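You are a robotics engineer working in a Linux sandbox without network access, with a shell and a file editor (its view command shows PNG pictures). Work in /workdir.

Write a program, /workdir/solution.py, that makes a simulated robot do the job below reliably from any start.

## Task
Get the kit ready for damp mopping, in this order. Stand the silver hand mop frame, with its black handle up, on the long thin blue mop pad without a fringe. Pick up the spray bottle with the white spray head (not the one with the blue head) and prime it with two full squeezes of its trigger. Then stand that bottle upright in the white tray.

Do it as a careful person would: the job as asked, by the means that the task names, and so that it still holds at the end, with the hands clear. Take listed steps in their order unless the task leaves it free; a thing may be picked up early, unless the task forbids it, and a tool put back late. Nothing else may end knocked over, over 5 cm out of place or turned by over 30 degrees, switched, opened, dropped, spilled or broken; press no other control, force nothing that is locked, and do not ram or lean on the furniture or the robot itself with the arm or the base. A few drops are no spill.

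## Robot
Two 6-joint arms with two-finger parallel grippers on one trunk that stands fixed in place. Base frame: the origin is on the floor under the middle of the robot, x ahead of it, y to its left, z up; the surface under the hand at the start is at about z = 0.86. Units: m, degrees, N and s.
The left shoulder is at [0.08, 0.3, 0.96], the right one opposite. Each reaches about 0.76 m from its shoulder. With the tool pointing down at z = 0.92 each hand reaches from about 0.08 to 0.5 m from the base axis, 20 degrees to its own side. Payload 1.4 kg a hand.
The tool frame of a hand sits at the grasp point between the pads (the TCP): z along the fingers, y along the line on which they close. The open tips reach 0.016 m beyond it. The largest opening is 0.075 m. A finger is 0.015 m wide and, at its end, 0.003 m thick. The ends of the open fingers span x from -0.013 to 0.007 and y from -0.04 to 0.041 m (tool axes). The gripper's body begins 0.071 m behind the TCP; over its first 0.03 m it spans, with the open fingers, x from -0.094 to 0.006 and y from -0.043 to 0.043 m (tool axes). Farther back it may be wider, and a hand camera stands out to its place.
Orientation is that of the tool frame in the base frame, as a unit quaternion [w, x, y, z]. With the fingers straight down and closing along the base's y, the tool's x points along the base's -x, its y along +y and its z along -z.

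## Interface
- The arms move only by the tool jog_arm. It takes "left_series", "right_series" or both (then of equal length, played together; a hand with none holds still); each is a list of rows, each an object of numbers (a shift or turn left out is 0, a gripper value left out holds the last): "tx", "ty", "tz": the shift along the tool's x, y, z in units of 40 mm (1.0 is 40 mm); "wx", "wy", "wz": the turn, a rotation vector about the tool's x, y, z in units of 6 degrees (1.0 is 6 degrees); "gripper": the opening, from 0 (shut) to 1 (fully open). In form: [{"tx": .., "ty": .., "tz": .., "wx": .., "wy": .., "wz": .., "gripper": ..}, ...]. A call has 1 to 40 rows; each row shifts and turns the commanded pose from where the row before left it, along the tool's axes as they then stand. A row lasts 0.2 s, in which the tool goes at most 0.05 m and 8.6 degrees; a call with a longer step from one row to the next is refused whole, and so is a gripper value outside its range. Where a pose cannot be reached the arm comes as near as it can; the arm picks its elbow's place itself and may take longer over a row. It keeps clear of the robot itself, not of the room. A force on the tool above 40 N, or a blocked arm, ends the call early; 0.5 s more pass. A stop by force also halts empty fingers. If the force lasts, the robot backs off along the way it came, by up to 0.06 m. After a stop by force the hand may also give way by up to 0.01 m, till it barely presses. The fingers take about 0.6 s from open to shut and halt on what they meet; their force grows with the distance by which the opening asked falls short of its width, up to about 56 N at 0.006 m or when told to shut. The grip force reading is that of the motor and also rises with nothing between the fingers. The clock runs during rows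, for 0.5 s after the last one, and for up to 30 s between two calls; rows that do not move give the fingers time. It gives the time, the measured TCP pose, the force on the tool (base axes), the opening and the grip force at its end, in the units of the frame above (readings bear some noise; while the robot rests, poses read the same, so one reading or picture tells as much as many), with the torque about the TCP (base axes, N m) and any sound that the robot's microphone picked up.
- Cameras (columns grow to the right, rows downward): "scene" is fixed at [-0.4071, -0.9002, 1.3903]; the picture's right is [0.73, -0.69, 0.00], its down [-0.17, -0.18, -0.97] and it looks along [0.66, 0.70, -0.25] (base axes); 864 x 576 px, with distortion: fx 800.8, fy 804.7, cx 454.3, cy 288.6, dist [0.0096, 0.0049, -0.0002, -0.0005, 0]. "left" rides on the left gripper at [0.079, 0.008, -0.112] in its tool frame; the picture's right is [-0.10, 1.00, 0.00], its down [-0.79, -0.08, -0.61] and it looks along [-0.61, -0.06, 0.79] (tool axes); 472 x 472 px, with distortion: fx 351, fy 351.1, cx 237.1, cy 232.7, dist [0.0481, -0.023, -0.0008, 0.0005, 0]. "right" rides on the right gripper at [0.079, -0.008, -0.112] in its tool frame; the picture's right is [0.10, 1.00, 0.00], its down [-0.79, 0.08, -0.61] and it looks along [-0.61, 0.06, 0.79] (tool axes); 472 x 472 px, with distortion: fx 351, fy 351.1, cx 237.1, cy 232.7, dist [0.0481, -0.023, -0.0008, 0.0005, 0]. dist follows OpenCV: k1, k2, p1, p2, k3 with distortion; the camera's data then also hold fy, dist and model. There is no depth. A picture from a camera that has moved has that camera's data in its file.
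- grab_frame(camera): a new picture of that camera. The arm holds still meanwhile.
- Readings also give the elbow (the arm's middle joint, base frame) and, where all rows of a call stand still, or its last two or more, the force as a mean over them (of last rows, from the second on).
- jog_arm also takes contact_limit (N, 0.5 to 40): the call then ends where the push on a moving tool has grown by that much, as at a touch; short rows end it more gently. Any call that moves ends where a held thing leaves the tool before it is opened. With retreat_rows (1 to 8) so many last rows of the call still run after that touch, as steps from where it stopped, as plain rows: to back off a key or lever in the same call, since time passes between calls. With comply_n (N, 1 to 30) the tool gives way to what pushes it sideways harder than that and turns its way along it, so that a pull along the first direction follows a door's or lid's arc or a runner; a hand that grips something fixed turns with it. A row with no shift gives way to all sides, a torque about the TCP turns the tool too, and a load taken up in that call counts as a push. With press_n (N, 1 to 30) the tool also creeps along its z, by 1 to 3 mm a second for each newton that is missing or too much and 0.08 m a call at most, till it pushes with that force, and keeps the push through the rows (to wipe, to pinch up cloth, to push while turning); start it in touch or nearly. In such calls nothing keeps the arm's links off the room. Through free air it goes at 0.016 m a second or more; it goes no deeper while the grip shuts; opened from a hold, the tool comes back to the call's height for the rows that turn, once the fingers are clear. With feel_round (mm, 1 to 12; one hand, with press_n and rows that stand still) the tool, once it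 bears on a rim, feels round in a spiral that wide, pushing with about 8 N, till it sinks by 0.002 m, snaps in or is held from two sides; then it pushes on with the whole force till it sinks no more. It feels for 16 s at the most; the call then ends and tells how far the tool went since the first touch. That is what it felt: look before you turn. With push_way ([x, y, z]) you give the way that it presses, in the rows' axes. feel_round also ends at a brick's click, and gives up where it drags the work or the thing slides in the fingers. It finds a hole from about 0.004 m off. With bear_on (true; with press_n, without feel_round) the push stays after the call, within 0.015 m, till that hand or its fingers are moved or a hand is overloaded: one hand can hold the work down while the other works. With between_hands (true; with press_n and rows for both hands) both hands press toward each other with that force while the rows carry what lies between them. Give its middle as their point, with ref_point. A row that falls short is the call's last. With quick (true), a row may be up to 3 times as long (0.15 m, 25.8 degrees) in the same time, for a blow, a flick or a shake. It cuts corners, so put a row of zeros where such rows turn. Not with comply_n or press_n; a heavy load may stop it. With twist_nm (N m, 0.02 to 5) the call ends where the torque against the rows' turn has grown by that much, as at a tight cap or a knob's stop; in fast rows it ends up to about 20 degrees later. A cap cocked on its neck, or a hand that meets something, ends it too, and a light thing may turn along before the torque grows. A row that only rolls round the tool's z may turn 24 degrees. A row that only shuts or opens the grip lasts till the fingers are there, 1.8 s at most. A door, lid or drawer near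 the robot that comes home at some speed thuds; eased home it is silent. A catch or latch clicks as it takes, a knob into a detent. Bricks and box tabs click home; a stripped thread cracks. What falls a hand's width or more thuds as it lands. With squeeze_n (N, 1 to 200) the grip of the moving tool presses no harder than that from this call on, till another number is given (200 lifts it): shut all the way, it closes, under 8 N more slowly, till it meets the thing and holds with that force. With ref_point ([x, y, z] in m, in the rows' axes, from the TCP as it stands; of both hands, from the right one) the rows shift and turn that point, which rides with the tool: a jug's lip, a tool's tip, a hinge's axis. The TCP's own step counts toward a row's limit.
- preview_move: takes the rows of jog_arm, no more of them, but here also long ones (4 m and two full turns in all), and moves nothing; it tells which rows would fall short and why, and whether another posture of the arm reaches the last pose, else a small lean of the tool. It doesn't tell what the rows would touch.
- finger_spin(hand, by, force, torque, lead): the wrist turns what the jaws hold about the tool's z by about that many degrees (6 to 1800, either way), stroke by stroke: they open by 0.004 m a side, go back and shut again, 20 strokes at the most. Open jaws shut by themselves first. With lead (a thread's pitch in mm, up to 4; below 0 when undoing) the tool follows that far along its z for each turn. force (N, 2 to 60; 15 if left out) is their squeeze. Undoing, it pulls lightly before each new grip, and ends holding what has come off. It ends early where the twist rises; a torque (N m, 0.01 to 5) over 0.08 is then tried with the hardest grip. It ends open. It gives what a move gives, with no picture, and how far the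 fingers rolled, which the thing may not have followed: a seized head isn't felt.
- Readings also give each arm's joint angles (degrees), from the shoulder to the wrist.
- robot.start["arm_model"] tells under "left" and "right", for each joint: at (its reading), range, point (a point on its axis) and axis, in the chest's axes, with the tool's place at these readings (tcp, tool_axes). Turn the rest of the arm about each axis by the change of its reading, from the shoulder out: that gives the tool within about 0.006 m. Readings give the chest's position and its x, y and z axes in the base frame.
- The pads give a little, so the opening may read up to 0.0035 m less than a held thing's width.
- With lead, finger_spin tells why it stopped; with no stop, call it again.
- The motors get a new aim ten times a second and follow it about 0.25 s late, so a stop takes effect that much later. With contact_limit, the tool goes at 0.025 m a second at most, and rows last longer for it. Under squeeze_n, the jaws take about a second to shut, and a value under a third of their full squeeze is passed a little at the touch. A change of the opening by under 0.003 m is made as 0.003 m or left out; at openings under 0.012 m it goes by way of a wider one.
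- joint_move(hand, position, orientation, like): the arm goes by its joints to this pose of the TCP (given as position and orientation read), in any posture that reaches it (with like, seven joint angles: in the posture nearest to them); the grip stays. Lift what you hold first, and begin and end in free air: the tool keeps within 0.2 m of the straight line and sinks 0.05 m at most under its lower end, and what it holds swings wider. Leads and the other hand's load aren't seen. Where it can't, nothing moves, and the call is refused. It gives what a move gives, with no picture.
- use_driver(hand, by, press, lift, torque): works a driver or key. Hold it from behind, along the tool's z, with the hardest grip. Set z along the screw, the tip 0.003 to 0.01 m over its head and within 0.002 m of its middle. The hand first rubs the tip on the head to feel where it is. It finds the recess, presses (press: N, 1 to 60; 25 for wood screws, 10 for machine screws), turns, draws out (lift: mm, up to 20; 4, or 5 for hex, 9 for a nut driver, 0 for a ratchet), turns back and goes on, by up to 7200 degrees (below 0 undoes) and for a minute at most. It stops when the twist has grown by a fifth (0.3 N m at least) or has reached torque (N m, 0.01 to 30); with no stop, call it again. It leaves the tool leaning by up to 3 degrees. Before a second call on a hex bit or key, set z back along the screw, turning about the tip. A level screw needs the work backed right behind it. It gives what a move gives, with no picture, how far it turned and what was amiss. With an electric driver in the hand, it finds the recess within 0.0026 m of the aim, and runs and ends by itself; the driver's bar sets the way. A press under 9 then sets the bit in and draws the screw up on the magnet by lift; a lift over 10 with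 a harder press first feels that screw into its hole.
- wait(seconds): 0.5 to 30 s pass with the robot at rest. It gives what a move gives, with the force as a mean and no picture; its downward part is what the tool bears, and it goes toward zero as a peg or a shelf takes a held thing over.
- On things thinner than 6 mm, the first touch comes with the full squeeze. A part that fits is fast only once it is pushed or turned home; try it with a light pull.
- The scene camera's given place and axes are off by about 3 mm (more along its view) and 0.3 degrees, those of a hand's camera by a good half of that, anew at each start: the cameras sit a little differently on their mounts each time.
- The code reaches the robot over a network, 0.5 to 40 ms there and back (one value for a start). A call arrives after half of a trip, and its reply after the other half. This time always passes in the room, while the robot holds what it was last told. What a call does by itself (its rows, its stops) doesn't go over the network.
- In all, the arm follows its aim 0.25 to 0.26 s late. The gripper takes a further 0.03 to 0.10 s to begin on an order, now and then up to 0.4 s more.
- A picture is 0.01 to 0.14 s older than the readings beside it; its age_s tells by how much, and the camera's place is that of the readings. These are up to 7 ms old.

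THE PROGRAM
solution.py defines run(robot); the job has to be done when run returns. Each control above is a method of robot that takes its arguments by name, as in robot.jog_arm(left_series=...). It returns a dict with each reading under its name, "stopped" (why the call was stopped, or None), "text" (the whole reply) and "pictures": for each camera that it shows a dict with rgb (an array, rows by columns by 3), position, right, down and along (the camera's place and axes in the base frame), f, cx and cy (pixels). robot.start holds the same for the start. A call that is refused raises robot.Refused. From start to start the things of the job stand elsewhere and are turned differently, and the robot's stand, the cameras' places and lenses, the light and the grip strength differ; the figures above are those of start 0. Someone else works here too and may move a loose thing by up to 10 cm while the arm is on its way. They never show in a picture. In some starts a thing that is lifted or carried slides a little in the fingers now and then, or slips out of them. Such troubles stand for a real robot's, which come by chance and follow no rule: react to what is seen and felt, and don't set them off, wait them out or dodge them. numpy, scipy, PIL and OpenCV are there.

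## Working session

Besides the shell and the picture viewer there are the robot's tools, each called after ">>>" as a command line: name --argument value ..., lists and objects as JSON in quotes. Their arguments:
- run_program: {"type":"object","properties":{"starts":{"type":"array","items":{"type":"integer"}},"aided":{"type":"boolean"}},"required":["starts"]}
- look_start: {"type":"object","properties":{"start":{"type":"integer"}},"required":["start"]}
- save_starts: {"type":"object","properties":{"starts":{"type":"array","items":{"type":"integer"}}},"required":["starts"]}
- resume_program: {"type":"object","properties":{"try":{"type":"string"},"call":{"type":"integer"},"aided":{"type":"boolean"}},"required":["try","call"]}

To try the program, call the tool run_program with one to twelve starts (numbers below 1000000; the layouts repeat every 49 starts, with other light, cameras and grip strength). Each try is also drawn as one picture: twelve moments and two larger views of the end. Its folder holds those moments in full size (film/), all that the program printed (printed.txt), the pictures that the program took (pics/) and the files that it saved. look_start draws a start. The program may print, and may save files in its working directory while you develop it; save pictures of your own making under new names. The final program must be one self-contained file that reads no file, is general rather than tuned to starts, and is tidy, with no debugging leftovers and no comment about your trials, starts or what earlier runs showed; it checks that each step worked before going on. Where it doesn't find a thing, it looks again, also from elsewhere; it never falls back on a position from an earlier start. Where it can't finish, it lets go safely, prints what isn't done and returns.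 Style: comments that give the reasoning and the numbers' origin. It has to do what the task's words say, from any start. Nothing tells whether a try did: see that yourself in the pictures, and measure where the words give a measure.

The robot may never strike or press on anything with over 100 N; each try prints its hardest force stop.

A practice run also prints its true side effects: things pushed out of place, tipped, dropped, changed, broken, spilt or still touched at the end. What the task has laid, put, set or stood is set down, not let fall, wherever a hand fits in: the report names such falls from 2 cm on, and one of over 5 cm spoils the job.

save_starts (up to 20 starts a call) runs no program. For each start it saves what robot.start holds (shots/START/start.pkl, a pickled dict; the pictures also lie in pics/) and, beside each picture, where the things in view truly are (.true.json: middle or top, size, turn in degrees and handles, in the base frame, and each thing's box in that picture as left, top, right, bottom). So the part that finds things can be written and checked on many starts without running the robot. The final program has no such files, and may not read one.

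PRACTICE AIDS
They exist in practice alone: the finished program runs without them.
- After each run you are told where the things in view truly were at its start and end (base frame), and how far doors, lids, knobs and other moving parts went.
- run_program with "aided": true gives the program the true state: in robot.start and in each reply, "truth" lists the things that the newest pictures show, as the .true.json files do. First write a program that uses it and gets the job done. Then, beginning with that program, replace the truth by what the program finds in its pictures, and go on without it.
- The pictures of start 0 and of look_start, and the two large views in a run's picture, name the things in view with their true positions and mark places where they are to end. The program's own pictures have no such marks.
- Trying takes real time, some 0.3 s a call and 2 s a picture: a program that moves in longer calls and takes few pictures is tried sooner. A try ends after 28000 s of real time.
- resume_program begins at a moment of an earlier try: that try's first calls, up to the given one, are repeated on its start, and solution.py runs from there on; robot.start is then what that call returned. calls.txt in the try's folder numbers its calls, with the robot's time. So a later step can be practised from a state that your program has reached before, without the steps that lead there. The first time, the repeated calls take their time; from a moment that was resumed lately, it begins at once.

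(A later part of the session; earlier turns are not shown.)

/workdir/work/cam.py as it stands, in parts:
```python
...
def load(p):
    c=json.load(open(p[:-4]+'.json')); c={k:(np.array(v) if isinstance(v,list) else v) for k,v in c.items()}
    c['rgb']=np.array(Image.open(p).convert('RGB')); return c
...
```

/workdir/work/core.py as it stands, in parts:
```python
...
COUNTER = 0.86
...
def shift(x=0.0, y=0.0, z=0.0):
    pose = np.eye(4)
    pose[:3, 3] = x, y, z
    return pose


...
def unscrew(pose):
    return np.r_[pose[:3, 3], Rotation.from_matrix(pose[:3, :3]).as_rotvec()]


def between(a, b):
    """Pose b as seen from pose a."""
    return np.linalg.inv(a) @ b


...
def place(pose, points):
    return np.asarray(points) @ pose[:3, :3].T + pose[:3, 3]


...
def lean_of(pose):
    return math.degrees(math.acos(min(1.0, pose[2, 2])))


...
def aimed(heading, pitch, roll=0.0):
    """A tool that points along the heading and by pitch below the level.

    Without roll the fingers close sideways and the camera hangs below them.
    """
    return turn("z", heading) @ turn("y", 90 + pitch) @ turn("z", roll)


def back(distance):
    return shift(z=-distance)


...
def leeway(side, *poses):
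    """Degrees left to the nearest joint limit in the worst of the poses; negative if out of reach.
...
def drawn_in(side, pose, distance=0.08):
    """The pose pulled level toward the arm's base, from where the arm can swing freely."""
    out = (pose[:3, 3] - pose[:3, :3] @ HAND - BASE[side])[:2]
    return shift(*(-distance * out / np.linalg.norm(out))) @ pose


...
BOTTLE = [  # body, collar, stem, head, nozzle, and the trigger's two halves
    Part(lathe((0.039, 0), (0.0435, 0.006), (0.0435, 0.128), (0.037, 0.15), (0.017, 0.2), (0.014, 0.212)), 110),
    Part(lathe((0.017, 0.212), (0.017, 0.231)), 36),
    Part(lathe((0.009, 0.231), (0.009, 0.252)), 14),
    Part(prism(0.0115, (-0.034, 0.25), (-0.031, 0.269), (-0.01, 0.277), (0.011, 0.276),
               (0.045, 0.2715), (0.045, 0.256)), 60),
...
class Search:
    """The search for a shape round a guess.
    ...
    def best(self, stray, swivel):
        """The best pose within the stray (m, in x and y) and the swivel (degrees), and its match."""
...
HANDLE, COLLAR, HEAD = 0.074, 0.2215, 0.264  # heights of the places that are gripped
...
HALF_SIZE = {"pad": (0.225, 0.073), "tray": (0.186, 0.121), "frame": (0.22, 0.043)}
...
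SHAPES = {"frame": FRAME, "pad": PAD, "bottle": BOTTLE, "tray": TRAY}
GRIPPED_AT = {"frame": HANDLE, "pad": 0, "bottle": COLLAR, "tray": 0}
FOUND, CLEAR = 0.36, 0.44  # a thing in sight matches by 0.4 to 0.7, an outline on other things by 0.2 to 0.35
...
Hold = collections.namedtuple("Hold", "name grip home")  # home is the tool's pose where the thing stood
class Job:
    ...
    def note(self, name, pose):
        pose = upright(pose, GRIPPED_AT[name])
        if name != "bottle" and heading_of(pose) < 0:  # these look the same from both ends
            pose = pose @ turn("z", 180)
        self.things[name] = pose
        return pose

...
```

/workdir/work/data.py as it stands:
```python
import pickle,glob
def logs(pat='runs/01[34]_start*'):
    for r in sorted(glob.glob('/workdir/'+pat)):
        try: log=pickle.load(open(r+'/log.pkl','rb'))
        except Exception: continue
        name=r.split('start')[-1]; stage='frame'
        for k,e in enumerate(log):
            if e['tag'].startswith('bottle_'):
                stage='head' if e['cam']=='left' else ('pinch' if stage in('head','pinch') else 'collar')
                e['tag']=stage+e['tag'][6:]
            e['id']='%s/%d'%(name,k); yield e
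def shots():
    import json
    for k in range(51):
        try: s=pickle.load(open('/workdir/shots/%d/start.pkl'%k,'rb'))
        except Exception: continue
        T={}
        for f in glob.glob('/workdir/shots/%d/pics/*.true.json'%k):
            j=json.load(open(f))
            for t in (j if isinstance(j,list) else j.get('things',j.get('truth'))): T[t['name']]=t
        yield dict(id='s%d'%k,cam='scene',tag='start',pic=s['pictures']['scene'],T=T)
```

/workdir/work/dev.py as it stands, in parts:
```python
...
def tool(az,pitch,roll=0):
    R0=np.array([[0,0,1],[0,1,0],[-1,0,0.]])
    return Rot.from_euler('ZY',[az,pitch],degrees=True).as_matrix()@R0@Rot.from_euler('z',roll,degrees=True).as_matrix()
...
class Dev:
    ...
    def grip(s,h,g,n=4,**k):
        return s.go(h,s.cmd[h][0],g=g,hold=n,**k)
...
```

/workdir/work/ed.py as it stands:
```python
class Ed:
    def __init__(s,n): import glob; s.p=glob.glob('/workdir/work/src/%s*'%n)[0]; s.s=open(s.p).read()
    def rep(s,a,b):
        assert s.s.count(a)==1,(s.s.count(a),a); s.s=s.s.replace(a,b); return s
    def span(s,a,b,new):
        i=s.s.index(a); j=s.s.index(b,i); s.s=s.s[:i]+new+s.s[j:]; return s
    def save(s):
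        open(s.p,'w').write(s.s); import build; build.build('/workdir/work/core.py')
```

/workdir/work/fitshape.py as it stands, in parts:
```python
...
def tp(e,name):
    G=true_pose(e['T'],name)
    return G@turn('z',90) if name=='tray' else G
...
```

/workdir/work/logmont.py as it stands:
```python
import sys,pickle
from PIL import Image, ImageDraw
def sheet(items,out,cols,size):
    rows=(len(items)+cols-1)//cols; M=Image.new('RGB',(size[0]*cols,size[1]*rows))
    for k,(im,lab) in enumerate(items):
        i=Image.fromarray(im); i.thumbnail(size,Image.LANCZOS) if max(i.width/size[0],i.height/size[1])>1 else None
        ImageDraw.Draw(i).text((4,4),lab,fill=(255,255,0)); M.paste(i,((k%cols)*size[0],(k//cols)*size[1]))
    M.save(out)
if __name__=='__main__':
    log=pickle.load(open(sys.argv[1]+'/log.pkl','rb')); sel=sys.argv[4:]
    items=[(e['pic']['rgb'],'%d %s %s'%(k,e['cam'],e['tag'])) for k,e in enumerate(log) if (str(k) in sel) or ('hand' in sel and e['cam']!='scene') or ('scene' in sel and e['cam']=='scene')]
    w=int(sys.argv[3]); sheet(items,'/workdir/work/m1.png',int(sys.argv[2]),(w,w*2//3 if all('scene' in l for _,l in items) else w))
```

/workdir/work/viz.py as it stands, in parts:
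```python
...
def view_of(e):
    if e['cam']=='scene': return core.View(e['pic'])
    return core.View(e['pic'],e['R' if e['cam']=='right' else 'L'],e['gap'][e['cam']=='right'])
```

View /workdir/work/m1.png

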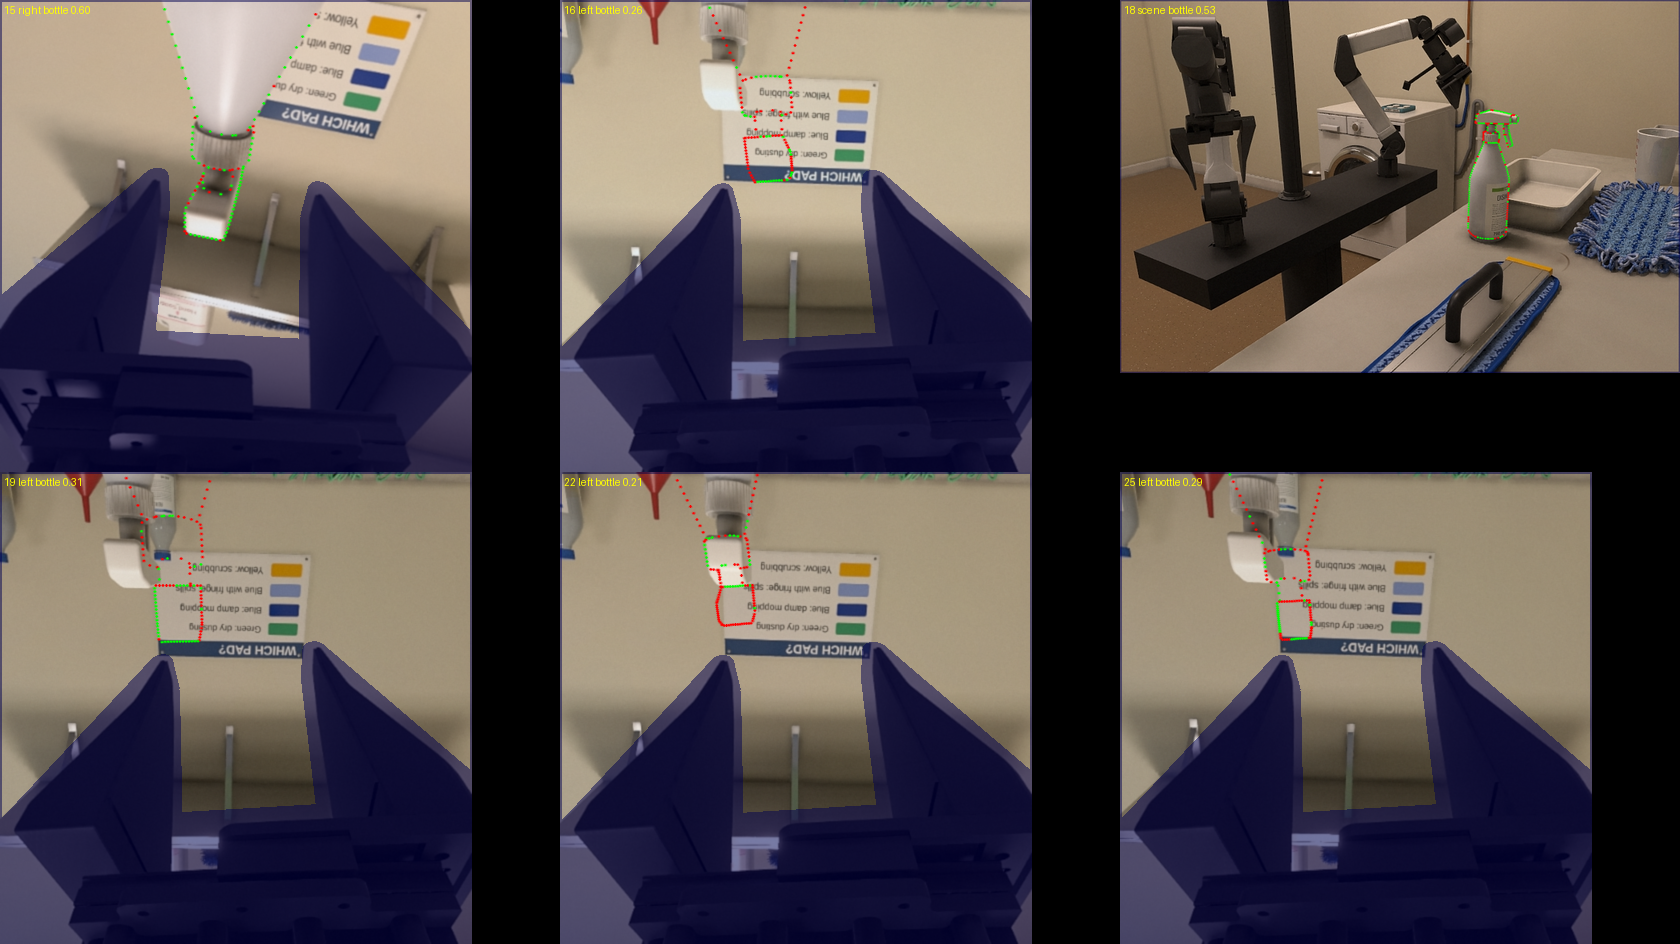

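```bash
cd /workdir; cat > work/t8.py <<'E'
import sys,pickle,time; sys.path.insert(0,'/workdir/work')
from core import *
from viz import *
from fitshape import tp
import data
np.set_printoptions(precision=1,suppress=True,linewidth=150)
log=pickle.load(open('/workdir/runs/021_start18/log.pkl','rb'))
for k in (16,19,22,25):
    e=log[k]; v=view_of(e); g=e['fits'][0][3]; T=tp(e,'bottle')
    for gg,d in ((g,1),(g,2),(shift(z=-.025)@T,1)):
        t=time.time(); Q,m=Search(v,BOTTLE,gg,d).best(.05,20); print(k,d,1000*(place(Q,(0,0,HEAD))-place(T,(0,0,HEAD))),np.degrees(unscrew(between(T,Q))[3:]),'%.2f'%m,'%.1fs'%(time.time()-t))
# errors of first looks in all runs
for r in sorted(glob.glob('/workdir/runs/02[01]_start*')) if 0 else []: pass
import glob
for r in sorted(glob.glob('/workdir/runs/02[01]_start*')):
    log=pickle.load(open(r+'/log.pkl','rb')); s=''
    seen=set()
    for e in log:
        if e['cam']!='scene' and e['tag']=='follow' and e['fits'] and e['fits'][0][4]==.05 and e['fits'][0][2]>.4:
            n,Q,m=e['fits'][0][:3]
            if (n,e['cam']) in seen: continue
            seen.add((n,e['cam'])); T=tp(e,n); h=(0,0,GRIPPED_AT[n])
            s+=' | %s %s %s %.0f'%(e['cam'][0],n[0],(1000*(place(Q,h)-place(T,h))).round().astype(int),lean_of(Q))
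    print(r[-7:],s)
E
python3 work/t8.py
```

```text
16 1 [-25.3  38.8  14.6] [ 1.1 -2.4  0.2] 0.26 0.4s
16 2 [  5.1   5.9 -39.4] [ 6.5  3.3 -3.9] 0.55 0.4s
16 1 [  5.1   6.  -39.4] [ 6.2  3.2 -3.8] 0.54 0.4s
19 1 [-62.6  46.9   0.6] [  4.2  -2.4 -14. ] 0.31 0.4s
19 2 [ -5.3   6.9 -41.3] [ 7.   6.  -5.4] 0.51 0.4s
19 1 [ -5.8   7.1 -41.1] [ 5.6  1.9 -5.4] 0.50 0.4s
22 1 [ 29.4  -1.3 -10.8] [  0.1   1.4 -17.6] 0.21 0.4s
22 2 [  4.3   5.7 -38. ] [ 6.9  3.8 -4.3] 0.55 0.4s
22 1 [  4.2   5.7 -38. ] [ 7.   3.6 -4.5] 0.57 0.4s
25 1 [15.2 22.1  2. ] [  1.4   0.5 -15.1] 0.29 0.4s
25 2 [ -4.6   6.7 -41.1] [ 7.4  5.7 -5.5] 0.53 0.4s
25 1 [ -3.2   6.3 -41.6] [ 6.1  1.8 -5.3] 0.51 0.4s
_start1  | r f [11 10  2] 3 | r b [ 2  6 16] 5 | l b [ 8 -2  2] 1
_start2  | r f [11 11 16] 5 | r b [-12   6  25] 7 | l b [-2 -3 -7] 3
start21  | r f [11  5 10] 4 | r b [-15   3  13] 4 | l b [  7 -12   3] 3
_start3  | r f [ 14   9 -22] 2 | r b [10  1 -7] 1 | l b [  8 -11  21] 4
_start4  | r f [6 8 4] 4 | r b [-6  6 18] 2 | l b [ 0  1 -8] 2
_start5  | r f [7 8 0] 3 | r b [-4  2  9] 1 | l b [  6 -10  10] 2
start10  | r f [ 5  6 -6] 3 | r b [-5  5  9] 2 | l b [1 2 4] 3
start11  | r f [ 1 -8  4] 8 | r b [-9 -5  2] 6 | l b [  2  15 -22] 3
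start13  | r f [ 9 -1 13] 5 | r b [-5  6 17] 5 | l b [13  3  2] 1
start14  | r f [ 6  9 10] 5 | r b [ 3 13 18] 5 | l b [ 11   1 -12] 1
start15  | r f [6 4 8] 5 | r b [-14  -3  12] 1 | l b [3 5 6] 1
start16  | r f [ 5  1 -8] 2 | r b [0 3 3] 1 | l b [ 9 -8  7] 2
start17  | r f [ 5 -3 21] 7 | r b [-16   2  23] 4 | l b [-7 -7  4] 1
start18  | r f [ 7 -1 -1] 3 | r b [0 4 9] 1
_start6  | r f [ -2  -6 -19] 2 | r b [ 17   8 -12] 3 | l b [ -1 -21  25] 7
_start7  | r f [  3   3 -11] 3 | r b [-1 -1 -6] 2 | l b [ 1  3 -7] 4
_start8  | r f [ 8  2 -7] 2 | r b [ 8 11 10] 2 | l b [ 5 -2  7] 4
_start9  | r f [ 9  3 -4] 2 | r b [8 9 9] 2 | l b [ 7 -3  4] 1
```

```bash
cd /workdir; sed -n 13,17p runs/021_start6/calls.txt | cut -c1-300; ls runs/021_start6/film; grep -v "steer\|withdraw\|see" runs/021_start6/dev.txt | cut -c1-120 | sed -n 5,45p
```

```text
13 27.9 s grab_frame
14 30.6 s jog_arm
15 35.3 s jog_arm
16 36.3 s wait
17 37.8 s jog_arm
00_0s.png
01_20s.png
02_50s.png
03_70s.png
04_86s.png
05_111s.png
06_127s.png
07_157s.png
08_170s.png
09_233s.png
10_268s.png
11_283s.png
rise call 0 t 0
seat_frame call 2 t 10.3
    shut r 0.021 56.6
   take r 14 miss [1.6 0.6 1.2] 0.3 trim [ 3. -1.  1.] lead 2 gap 0.021
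    ! 15 stopped in row 21 (right hand): the held thing left the tool; the commanded pose is now the measured one []
  X carry_frame Trouble('stopped in row 21 (right hand): the held thing left the tool; the commanded pose is now the mea
  X seat_frame Trouble('stopped in row 21 (right hand): the held thing left the tool; the commanded pose is now the meas
clear_hands call 15 t 35.3
seat_frame call 22 t 49.6
      TRUE frame [ 0.606 -0.303  0.87 ] hd 87 lean 0
    shut r 0.021 56.6
   take r 34 miss [1.  0.4 1.2] 0.3 trim [ 4. -1. -1.] lead 4 gap 0.021
    ! 35 stopped in row 8 (right hand): the held thing left the tool; the commanded pose is now the measured one []
  X carry_frame Trouble('stopped in row 8 (right hand): the held thing left the tool; the commanded pose is now the meas
  X seat_frame Trouble('stopped in row 8 (right hand): the held thing left the tool; the commanded pose is now the measu
clear_hands call 35 t 69.5
seat_frame call 42 t 83.8
      TRUE frame [ 0.62  -0.305  0.87 ] hd 87 lean 0
      TRUE pad [ 0.666 -0.311  0.86 ] hd 88 lean 0
    shut r 0.021 57.0
   take r 54 miss [1.6 0.1 1.1] 0.2 trim [ 3.  0. -1.] lead 2 gap 0.021
    ! 55 stopped in row 11 (right hand): the held thing left the tool; the commanded pose is now the measured one []
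  X carry_frame Trouble('stopped in row 11 (right hand): the held thing left the tool; the commanded pose is now the mea
  X seat_frame Trouble('stopped in row 11 (right hand): the held thing left the tool; the commanded pose is now the meas
clear_hands call 55 t 104.5
seat_frame call 62 t 119.0
      TRUE frame [ 0.628 -0.314  0.87 ] hd 89 lean 0
      TRUE pad [ 0.676 -0.312  0.86 ] hd 89 lean 0
    shut r 0.0211 57.2
   take r 74 miss [ 1.  -1.   1.7] 0.2 trim [ 3. -1. -1.] lead 4 gap 0.0211
   carry_frame r 75 miss [ 4.6  1.5 14.5] 1.4 trim [ 3. -1. -1.] lead 31 gap 0.0211
      TRUE frame [ 0.686 -0.315  0.928] hd 89 lean 0
      TRUE bottle [0.561 0.118 0.976] hd -70 lean 91
      TRUE frame [ 0.682 -0.316  0.917] hd 89 lean 0
   put_down r 84 miss [ 2.9  0.1 -5.7] 0.4 trim [0. 0. 0.] lead 6 gap 0.064
   rest r 85 miss [ 1.2 -0.7  1.7] 0.4 trim [0. 0. 0.] lead 2 gap 0.064
seat_frame call 85 t 157.0
      TRUE frame [ 0.678 -0.319  0.87 ] hd 88 lean 0
      TRUE bottle [0.6  0.01 0.86] hd 90 lean 0
serve_bottle call 86 t 157.0
pick_up_bottle call 88 t 157.0
```

View /workdir/runs/021_start6/film.png

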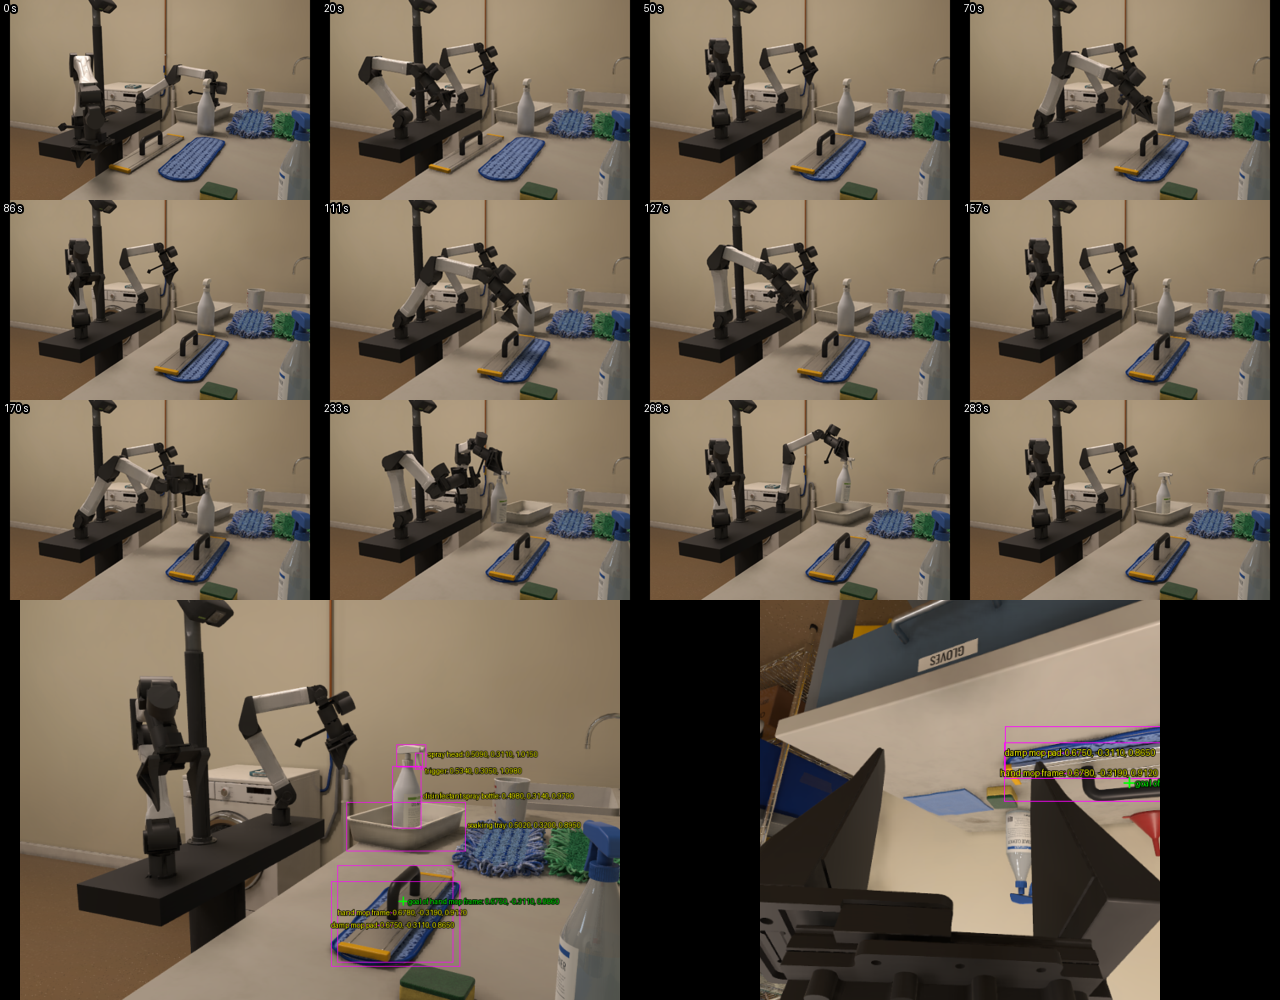

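```bash
cd /workdir; grep -l "left the tool" runs/*/printed.txt runs/*/dev.txt 2>/dev/null; grep -h "left the tool" runs/01*/printed.txt runs/01*/dev.txt | cut -c1-150 | head; cat > work/t8.py <<'E'
import sys,pickle,time,glob; sys.path.insert(0,'/workdir/work')
from core import *
from viz import *
np.set_printoptions(precision=1,suppress=True,linewidth=150)
items=[]
for r in sorted(glob.glob('/workdir/runs/021_start*')):
    log=pickle.load(open(r+'/log.pkl','rb')); s=''
    for k,e in enumerate(log):
        if e['cam']=='right' and e['fits'] and e['fits'][0][0]=='frame' and (log[k+1]['cam']=='scene') :
            Q=e['fits'][-1][1]; b=place(np.linalg.inv(e['R'])@Q,(0,0,HANDLE))*1000
            s+=' | %d %s %s p%.0f'%(k,e['tag'][:6],b,-math.degrees(math.asin(e['R'][2,2])))
            if r.endswith('t6'): items.append((e['pic']['rgb'],str(k)))
    print(r[-7:],s)
sheet(items,'/workdir/work/m1.png',3,(472,472))
E
python3 work/t8.py
```

```text
runs/021_start6/printed.txt
runs/014_start105/dev.txt
runs/014_start126/dev.txt
runs/014_start98/dev.txt
runs/015_start143/dev.txt
runs/021_start6/dev.txt
TROUBLE stopped in row 13 (right hand): the held thing left the tool; the commanded pose is now the measured one
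TROUBLE stopped in row 10 (right hand): the held thing left the tool; the commanded pose is now the measured one
TROUBLE stopped in row 5 (right hand): the held thing left the tool; the commanded pose is now the measured one
TROUBLE stopped in row 8 (right hand): the held thing left the tool; the commanded pose is now the measured one ["left joints allow a turn about the t
start10  | 1 views [-239.3  146.1  312.8] p65 | 6 follow [ 2.2 -0.3  0.7] p48 | 8 grip_n [ 0.4  0.9 -0.4] p48
start11  | 5 follow [ 1.8 -0.2 -0.2] p46 | 7 grip_n [ 1.2 -2.5 -1.3] p47
start13  | 6 follow [-1.7 -0.9 -1.4] p46 | 8 grip_n [-1.7 -0.9 -1.6] p44
start14  | 1 views [-303.9  -17.9  326.8] p65 | 7 follow [-2.1 -1.  -0.5] p46 | 9 grip_n [-0.2 -1.9 -2.8] p45 | 15 follow [-1.7 -0.3 -1. ] p46 | 17 grip_n [-2.8 -2.1 -1.9] p47
start15  | 5 follow [ 2.8  1.5 -0.6] p45 | 7 grip_n [ 1.8 -1.1 -2. ] p45
start16  | 5 follow [ 0.3 -1.8 -0.7] p49 | 7 grip_n [ 2.6 -1.5 -9.1] p48
start17  | 7 follow [-0.8  0.7 -0.1] p43 | 9 grip_n [-1.6  1.8 -1.3] p42
start18  | 5 follow [-0.5  0.6 -2.3] p47 | 7 grip_n [-0.1 -0.9 -0.2] p46
_start6  | 5 follow [-1.  -2.9 -1.7] p52 | 11 follow [ 0.  -1.6 -0.5] p52 | 17 follow [-0.3 -3.1 -2.9] p52 | 23 follow [-2.2 -1.  -0.3] p52 | 25 grip_n [-2.3  3.1  1.4] p51
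_start7  | 5 follow [ 0.6 -0.1 -2.6] p48 | 7 grip_n [ 2.2  0.5 -3.9] p49
_start8  | 5 follow [ 0.4 -0.2 -0.9] p47 | 7 grip_n [ 0.2  1.6 -0.9] p47
_start9  | 5 follow [-1.8  1.7 -0.8] p47 | 7 grip_n [-1.7 -1.2 -1.3] p47
```

View /workdir/work/m1.png

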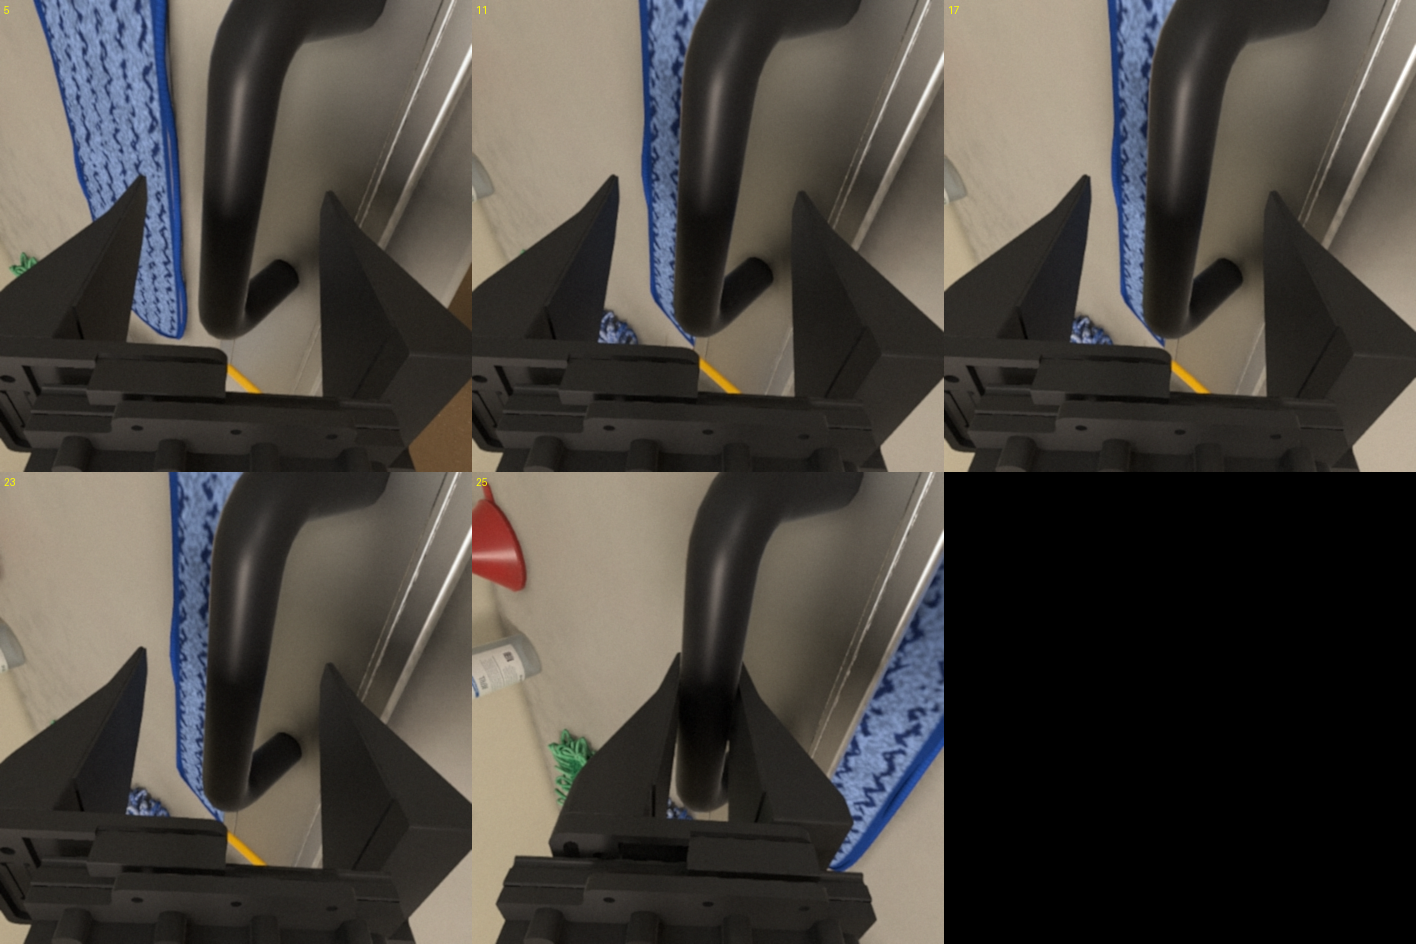

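```bash
cd /workdir/work; python3 - <<'E'
from ed import Ed
e=Ed('40')
e.rep("return shift(z=HANDLE) @ aimed(-90, pitch, -90)","return shift(z=HANDLE) @ aimed(-90, pitch, -90) @ back(-0.004)")
e.rep('''def ease(side''','''def short_of(tool, distance):
    """The pose that far before a grip.

    Fingers that close sideways never come from above: the camera under them would lose the bottle's neck.
    """
    pose = tool @ back(distance)
    if abs(tool[2, 1]) < 0.5:
        pose[2, 3] = min(pose[2, 3], tool[2, 3])
    return pose


def ease(side''')
e.rep('''    """The leeway of a grip with its way in and a lift; more than 12 degrees is no better."""
    return min(12, leeway(side, tool, tool @ back(standoff), shift(z=0.04) @ tool))''','''    """The leeway of a grip with its ways in and out and a lift; more than 12 degrees is no better."""
    return min(12, leeway(side, tool, short_of(tool, standoff), tool @ back(standoff), shift(z=0.04) @ tool))''')
e.save()
e=Ed('50')
e.rep("drawn_in(arm.side, thing @ grip @ back(0.09))","drawn_in(arm.side, thing @ short_of(grip, 0.09))")
e.rep("        grip = grip @ back(standoff)\n","        grip = short_of(grip, standoff)\n")
e.span('        pose, match = (guess, 0) if afresh','        if match < FOUND:\n            self.misses','''        pose, match = guess, 0
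        for doubt, stray, swivel in ((0.5, 0.005, 4), (1.3, 0.05, 20), (2.5, 0.05, 20))[afresh:]:
            if match < CLEAR:
                other, better = Search(view, SHAPES[name], guess, doubt).best(stray, swivel)
                if better > match + 0.06 * (match > FOUND):  # a wider search fits a little better by chance
                    pose, match = other, better
''')
e.rep("ROUNDS = 7","ROUNDS = 12")
e.rep('''        self.nearest = None''','''        self.lifted = set()  # things that were taken and not yet set down by hand
        self.nearest = None''')
e.rep('''        self.held[arm.side] = Hold(name, grip, arm.goal)
''','''        self.held[arm.side] = Hold(name, grip, arm.goal)
        self.lifted.add(name)
''')
e.rep('''        self.note(name, arm.pose @ np.linalg.inv(grip))
''','''        self.lifted.discard(name)
        self.note(name, arm.pose @ np.linalg.inv(grip))
''')
e.rep('''        if abs(ends[:, 0].mean()) < 0.025 and np.abs(ends[:, 1]).max() < 0.025:''','''        if abs(ends[:, 0].mean()) < 0.025 and np.abs(ends[:, 1]).max() < 0.025 and "frame" not in self.lifted:''')
e.rep('''        if self.squeezes >= 2 and (np.abs(between(tray, bottle)[:2, 3]) < HALF_SIZE["tray"]).all():''','''        inside = (np.abs(between(tray, bottle)[:2, 3]) < HALF_SIZE["tray"]).all()
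        if inside and self.squeezes >= 2 and "bottle" not in self.lifted:''')
e.save()
E
cd ..; python3 work/t6.py 0; python3 work/t6.py 1 | cut -c1-220
```

```text
s0 B [0.55 0.06] h12 | r sl 5 r12 far15 -> [0.55 0.06] -5 | hold 12 p25 | prime [0.47 0.06 0.91] -5 r12 ov0 | tray r12 ov0 0.4s
s1 B [0.6  0.01] h12 | r sl 10 r12 far14 -> [0.54 0.07] 0 | hold 12 p25 | prime [0.47 0.06 0.91] -10 r20 ov0 | tray r12 ov0 0.6s
s17 B [ 0.55 -0.04] h12 | r sl 15 r12 far14 -> [ 0.49 -0.02] 0 | hold 10 p20 | prime [ 0.42 -0.04  0.91] -20 r21 ov3 | tray r12 ov0 0.4s
s21 B [ 0.55 -0.14] h12 | r sl 20 r6 far6 -> [ 0.49 -0.06] 0 | hold 9 p15 | prime [ 0.44 -0.02  0.95] -10 r13 ov0 | tray r12 ov0 0.4s
s33 B [ 0.55 -0.04] h8 | r sl 15 r12 far14 -> [ 0.47 -0.04] 0 | hold 10 p20 | prime [ 0.42 -0.04  0.91] -20 r21 ov3 | tray r12 ov0 0.3s
s0 B [0.45 0.05] h12 | r sl 25 r9 far9 -> [0.45 0.05] 15 | hold 12 p25 | prime [0.44 0.06 0.91] -15 r23 ov0 | tray r12 ov0 0.4s
s1 B [0.66 0.09] h12 | l sl 180 r10 far22 -> [ 0.48 -0.03] 90 | r sl 15 r12 far16 -> [0.48 0.03] 5 | hold 12 p25 | prime [0.47 0.02 0.91] -10 r12 ov0 | tray r12 ov0 0.6s
s5 B [0.65 0.09] h12 | r sl 40 r5 far30 -> [0.49 0.11] 25 | hold 12 p25 | prime [0.47 0.1  0.91] -5 r20 ov0 | tray r12 ov0 0.4s
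s13 B [0.68 0.07] h12 | r sl 50 r6 far32 -> [ 0.62 -0.01] 20 | r sl -0 r12 far40 -> [0.52 0.03] 0 | hold 12 p25 | prime [0.47 0.02 0.91] -10 r12 ov0 | tray r12 ov0 0.5s
s16 B [ 0.51 -0.04] h12 | r sl 30 r6 far8 -> [0.47 0.06] 15 | hold 12 p25 | prime [0.47 0.06 0.91] -10 r20 ov0 | tray r12 ov0 0.5s
s17 B [ 0.65 -0.06] h12 | r sl 30 r8 far10 -> [ 0.55 -0.02] 5 | hold 6 p15 | prime [0.47 0.02 0.95] -5 r13 ov0 | tray r12 ov0 0.4s
s21 B [ 0.45 -0.16] h12 | r sl 10 r12 far12 -> [ 0.45 -0.08] -5 | hold 10 p20 | prime [ 0.42 -0.04  0.95] -15 r13 ov0 | tray r12 ov0 0.3s
s27 B [0.7  0.02] h12 | r sl 30 r6 far32 -> [0.52 0.04] 10 | hold 10 p20 | prime [0.44 0.04 0.91] -10 r18 ov0 | tray r12 ov0 0.5s
s29 B [0.7  0.03] h12 | r sl 40 r3 far32 -> [0.52 0.01] 15 | hold 8 p15 | prime [ 0.42 -0.02  0.91] -15 r16 ov2 | tray r12 ov0 0.4s
s31 B [0.64 0.01] h10 | r sl 40 r4 far16 -> [0.52 0.01] 15 | hold 7 p15 | prime [ 0.42 -0.02  0.91] -15 r16 ov2 | tray r12 ov0 0.6s
s32 B [ 0.45 -0.07] h12 | r sl 30 r7 far8 -> [ 0.45 -0.01] 15 | hold 9 p15 | prime [ 0.42 -0.02  0.91] -15 r16 ov2 | tray r12 ov0 0.3s
s33 B [ 0.45 -0.06] h8 | r sl 20 r9 far9 -> [ 0.45 -0.04] 5 | hold 10 p20 | prime [ 0.42 -0.04  0.91] -20 r21 ov3 | tray r12 ov0 0.3s
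s38 B [0.63 0.07] h12 | r sl 50 r10 far31 -> [0.61 0.01] 25 | r sl -0 r12 far40 -> [0.51 0.03] 0 | hold 12 p25 | prime [0.47 0.02 0.91] -10 r12 ov0 | tray r12 ov0 0.5s
s39 B [0.65 0.08] h12 | r sl 45 r6 far31 -> [0.55 0.08] 25 | hold 8 p15 | prime [0.44 0.06 0.91] -5 r13 ov0 | tray r12 ov0 0.4s
s40 B [0.64 0.1 ] h12 | l sl 180 r3 far22 -> [0.48 0.02] 90 | r sl 5 r12 far12 -> [0.48 0.02] 0 | hold 12 p25 | prime [0.47 0.02 0.91] -10 r12 ov0 | tray r12 ov0 0.8s
s44 B [ 0.7  -0.01] h12 | r sl 30 r3 far30 -> [0.5  0.05] 10 | hold 12 p25 | prime [0.47 0.04 0.91] -10 r17 ov0 | tray r12 ov0 0.5s
s48 B [0.59 0.2 ] h12 | r sl 45 r3 far32 -> [0.51 0.1 ] 25 | hold 10 p20 | prime [0.47 0.1  0.91] 0 r13 ov0 | tray r12 ov0 0.6s
```

```bash
cd /workdir/work; python3 - <<'E'
from ed import Ed
e=Ed('50')
e.rep("(x, y), high = goal[:2, 3], COUNTER + 0.04","x, y, high = goal[:3, 3] + (0, 0, 0.03)")
e.save()
E
cat > rep.py <<'E'
import sys,glob,re,pickle
sys.path.insert(0,'/workdir/work')
import numpy as np
for r in sorted(glob.glob('/workdir/runs/%s_start*'%sys.argv[1])):
    L=open(r+'/dev.txt').read().split('\n')
    sc={}; best={}
    for l in L:
        m=re.match(r'\s+see (\d+) (\w) (\w+) ([\d.]+)',l)
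        if m: k=(m[1],m[2]+m[3][0]); best[k]=max(best.get(k,0),float(m[4]))
    for (i,k),v in best.items(): sc.setdefault(k,[]).append(v)
    ev=[l.strip()[:80] for l in L if (l.strip().startswith('!') and 'click' not in l) or l.strip().startswith('X') and l.split()[1] in('seat_frame','serve_bottle','steer','squeeze') and 'left the tool' not in l]
    print(r.split('start')[-1],' '.join(L[-2].split()[1:3]),'clicks',sum('click' in l for l in L),'takes',sum('shut' in l for l in L)-2,' '.join('%s %.2f'%(k,min(v)) for k,v in sc.items() if min(v)<.43))
    for e in ev: print('     ',e)
E
```

```text
(no output)
```

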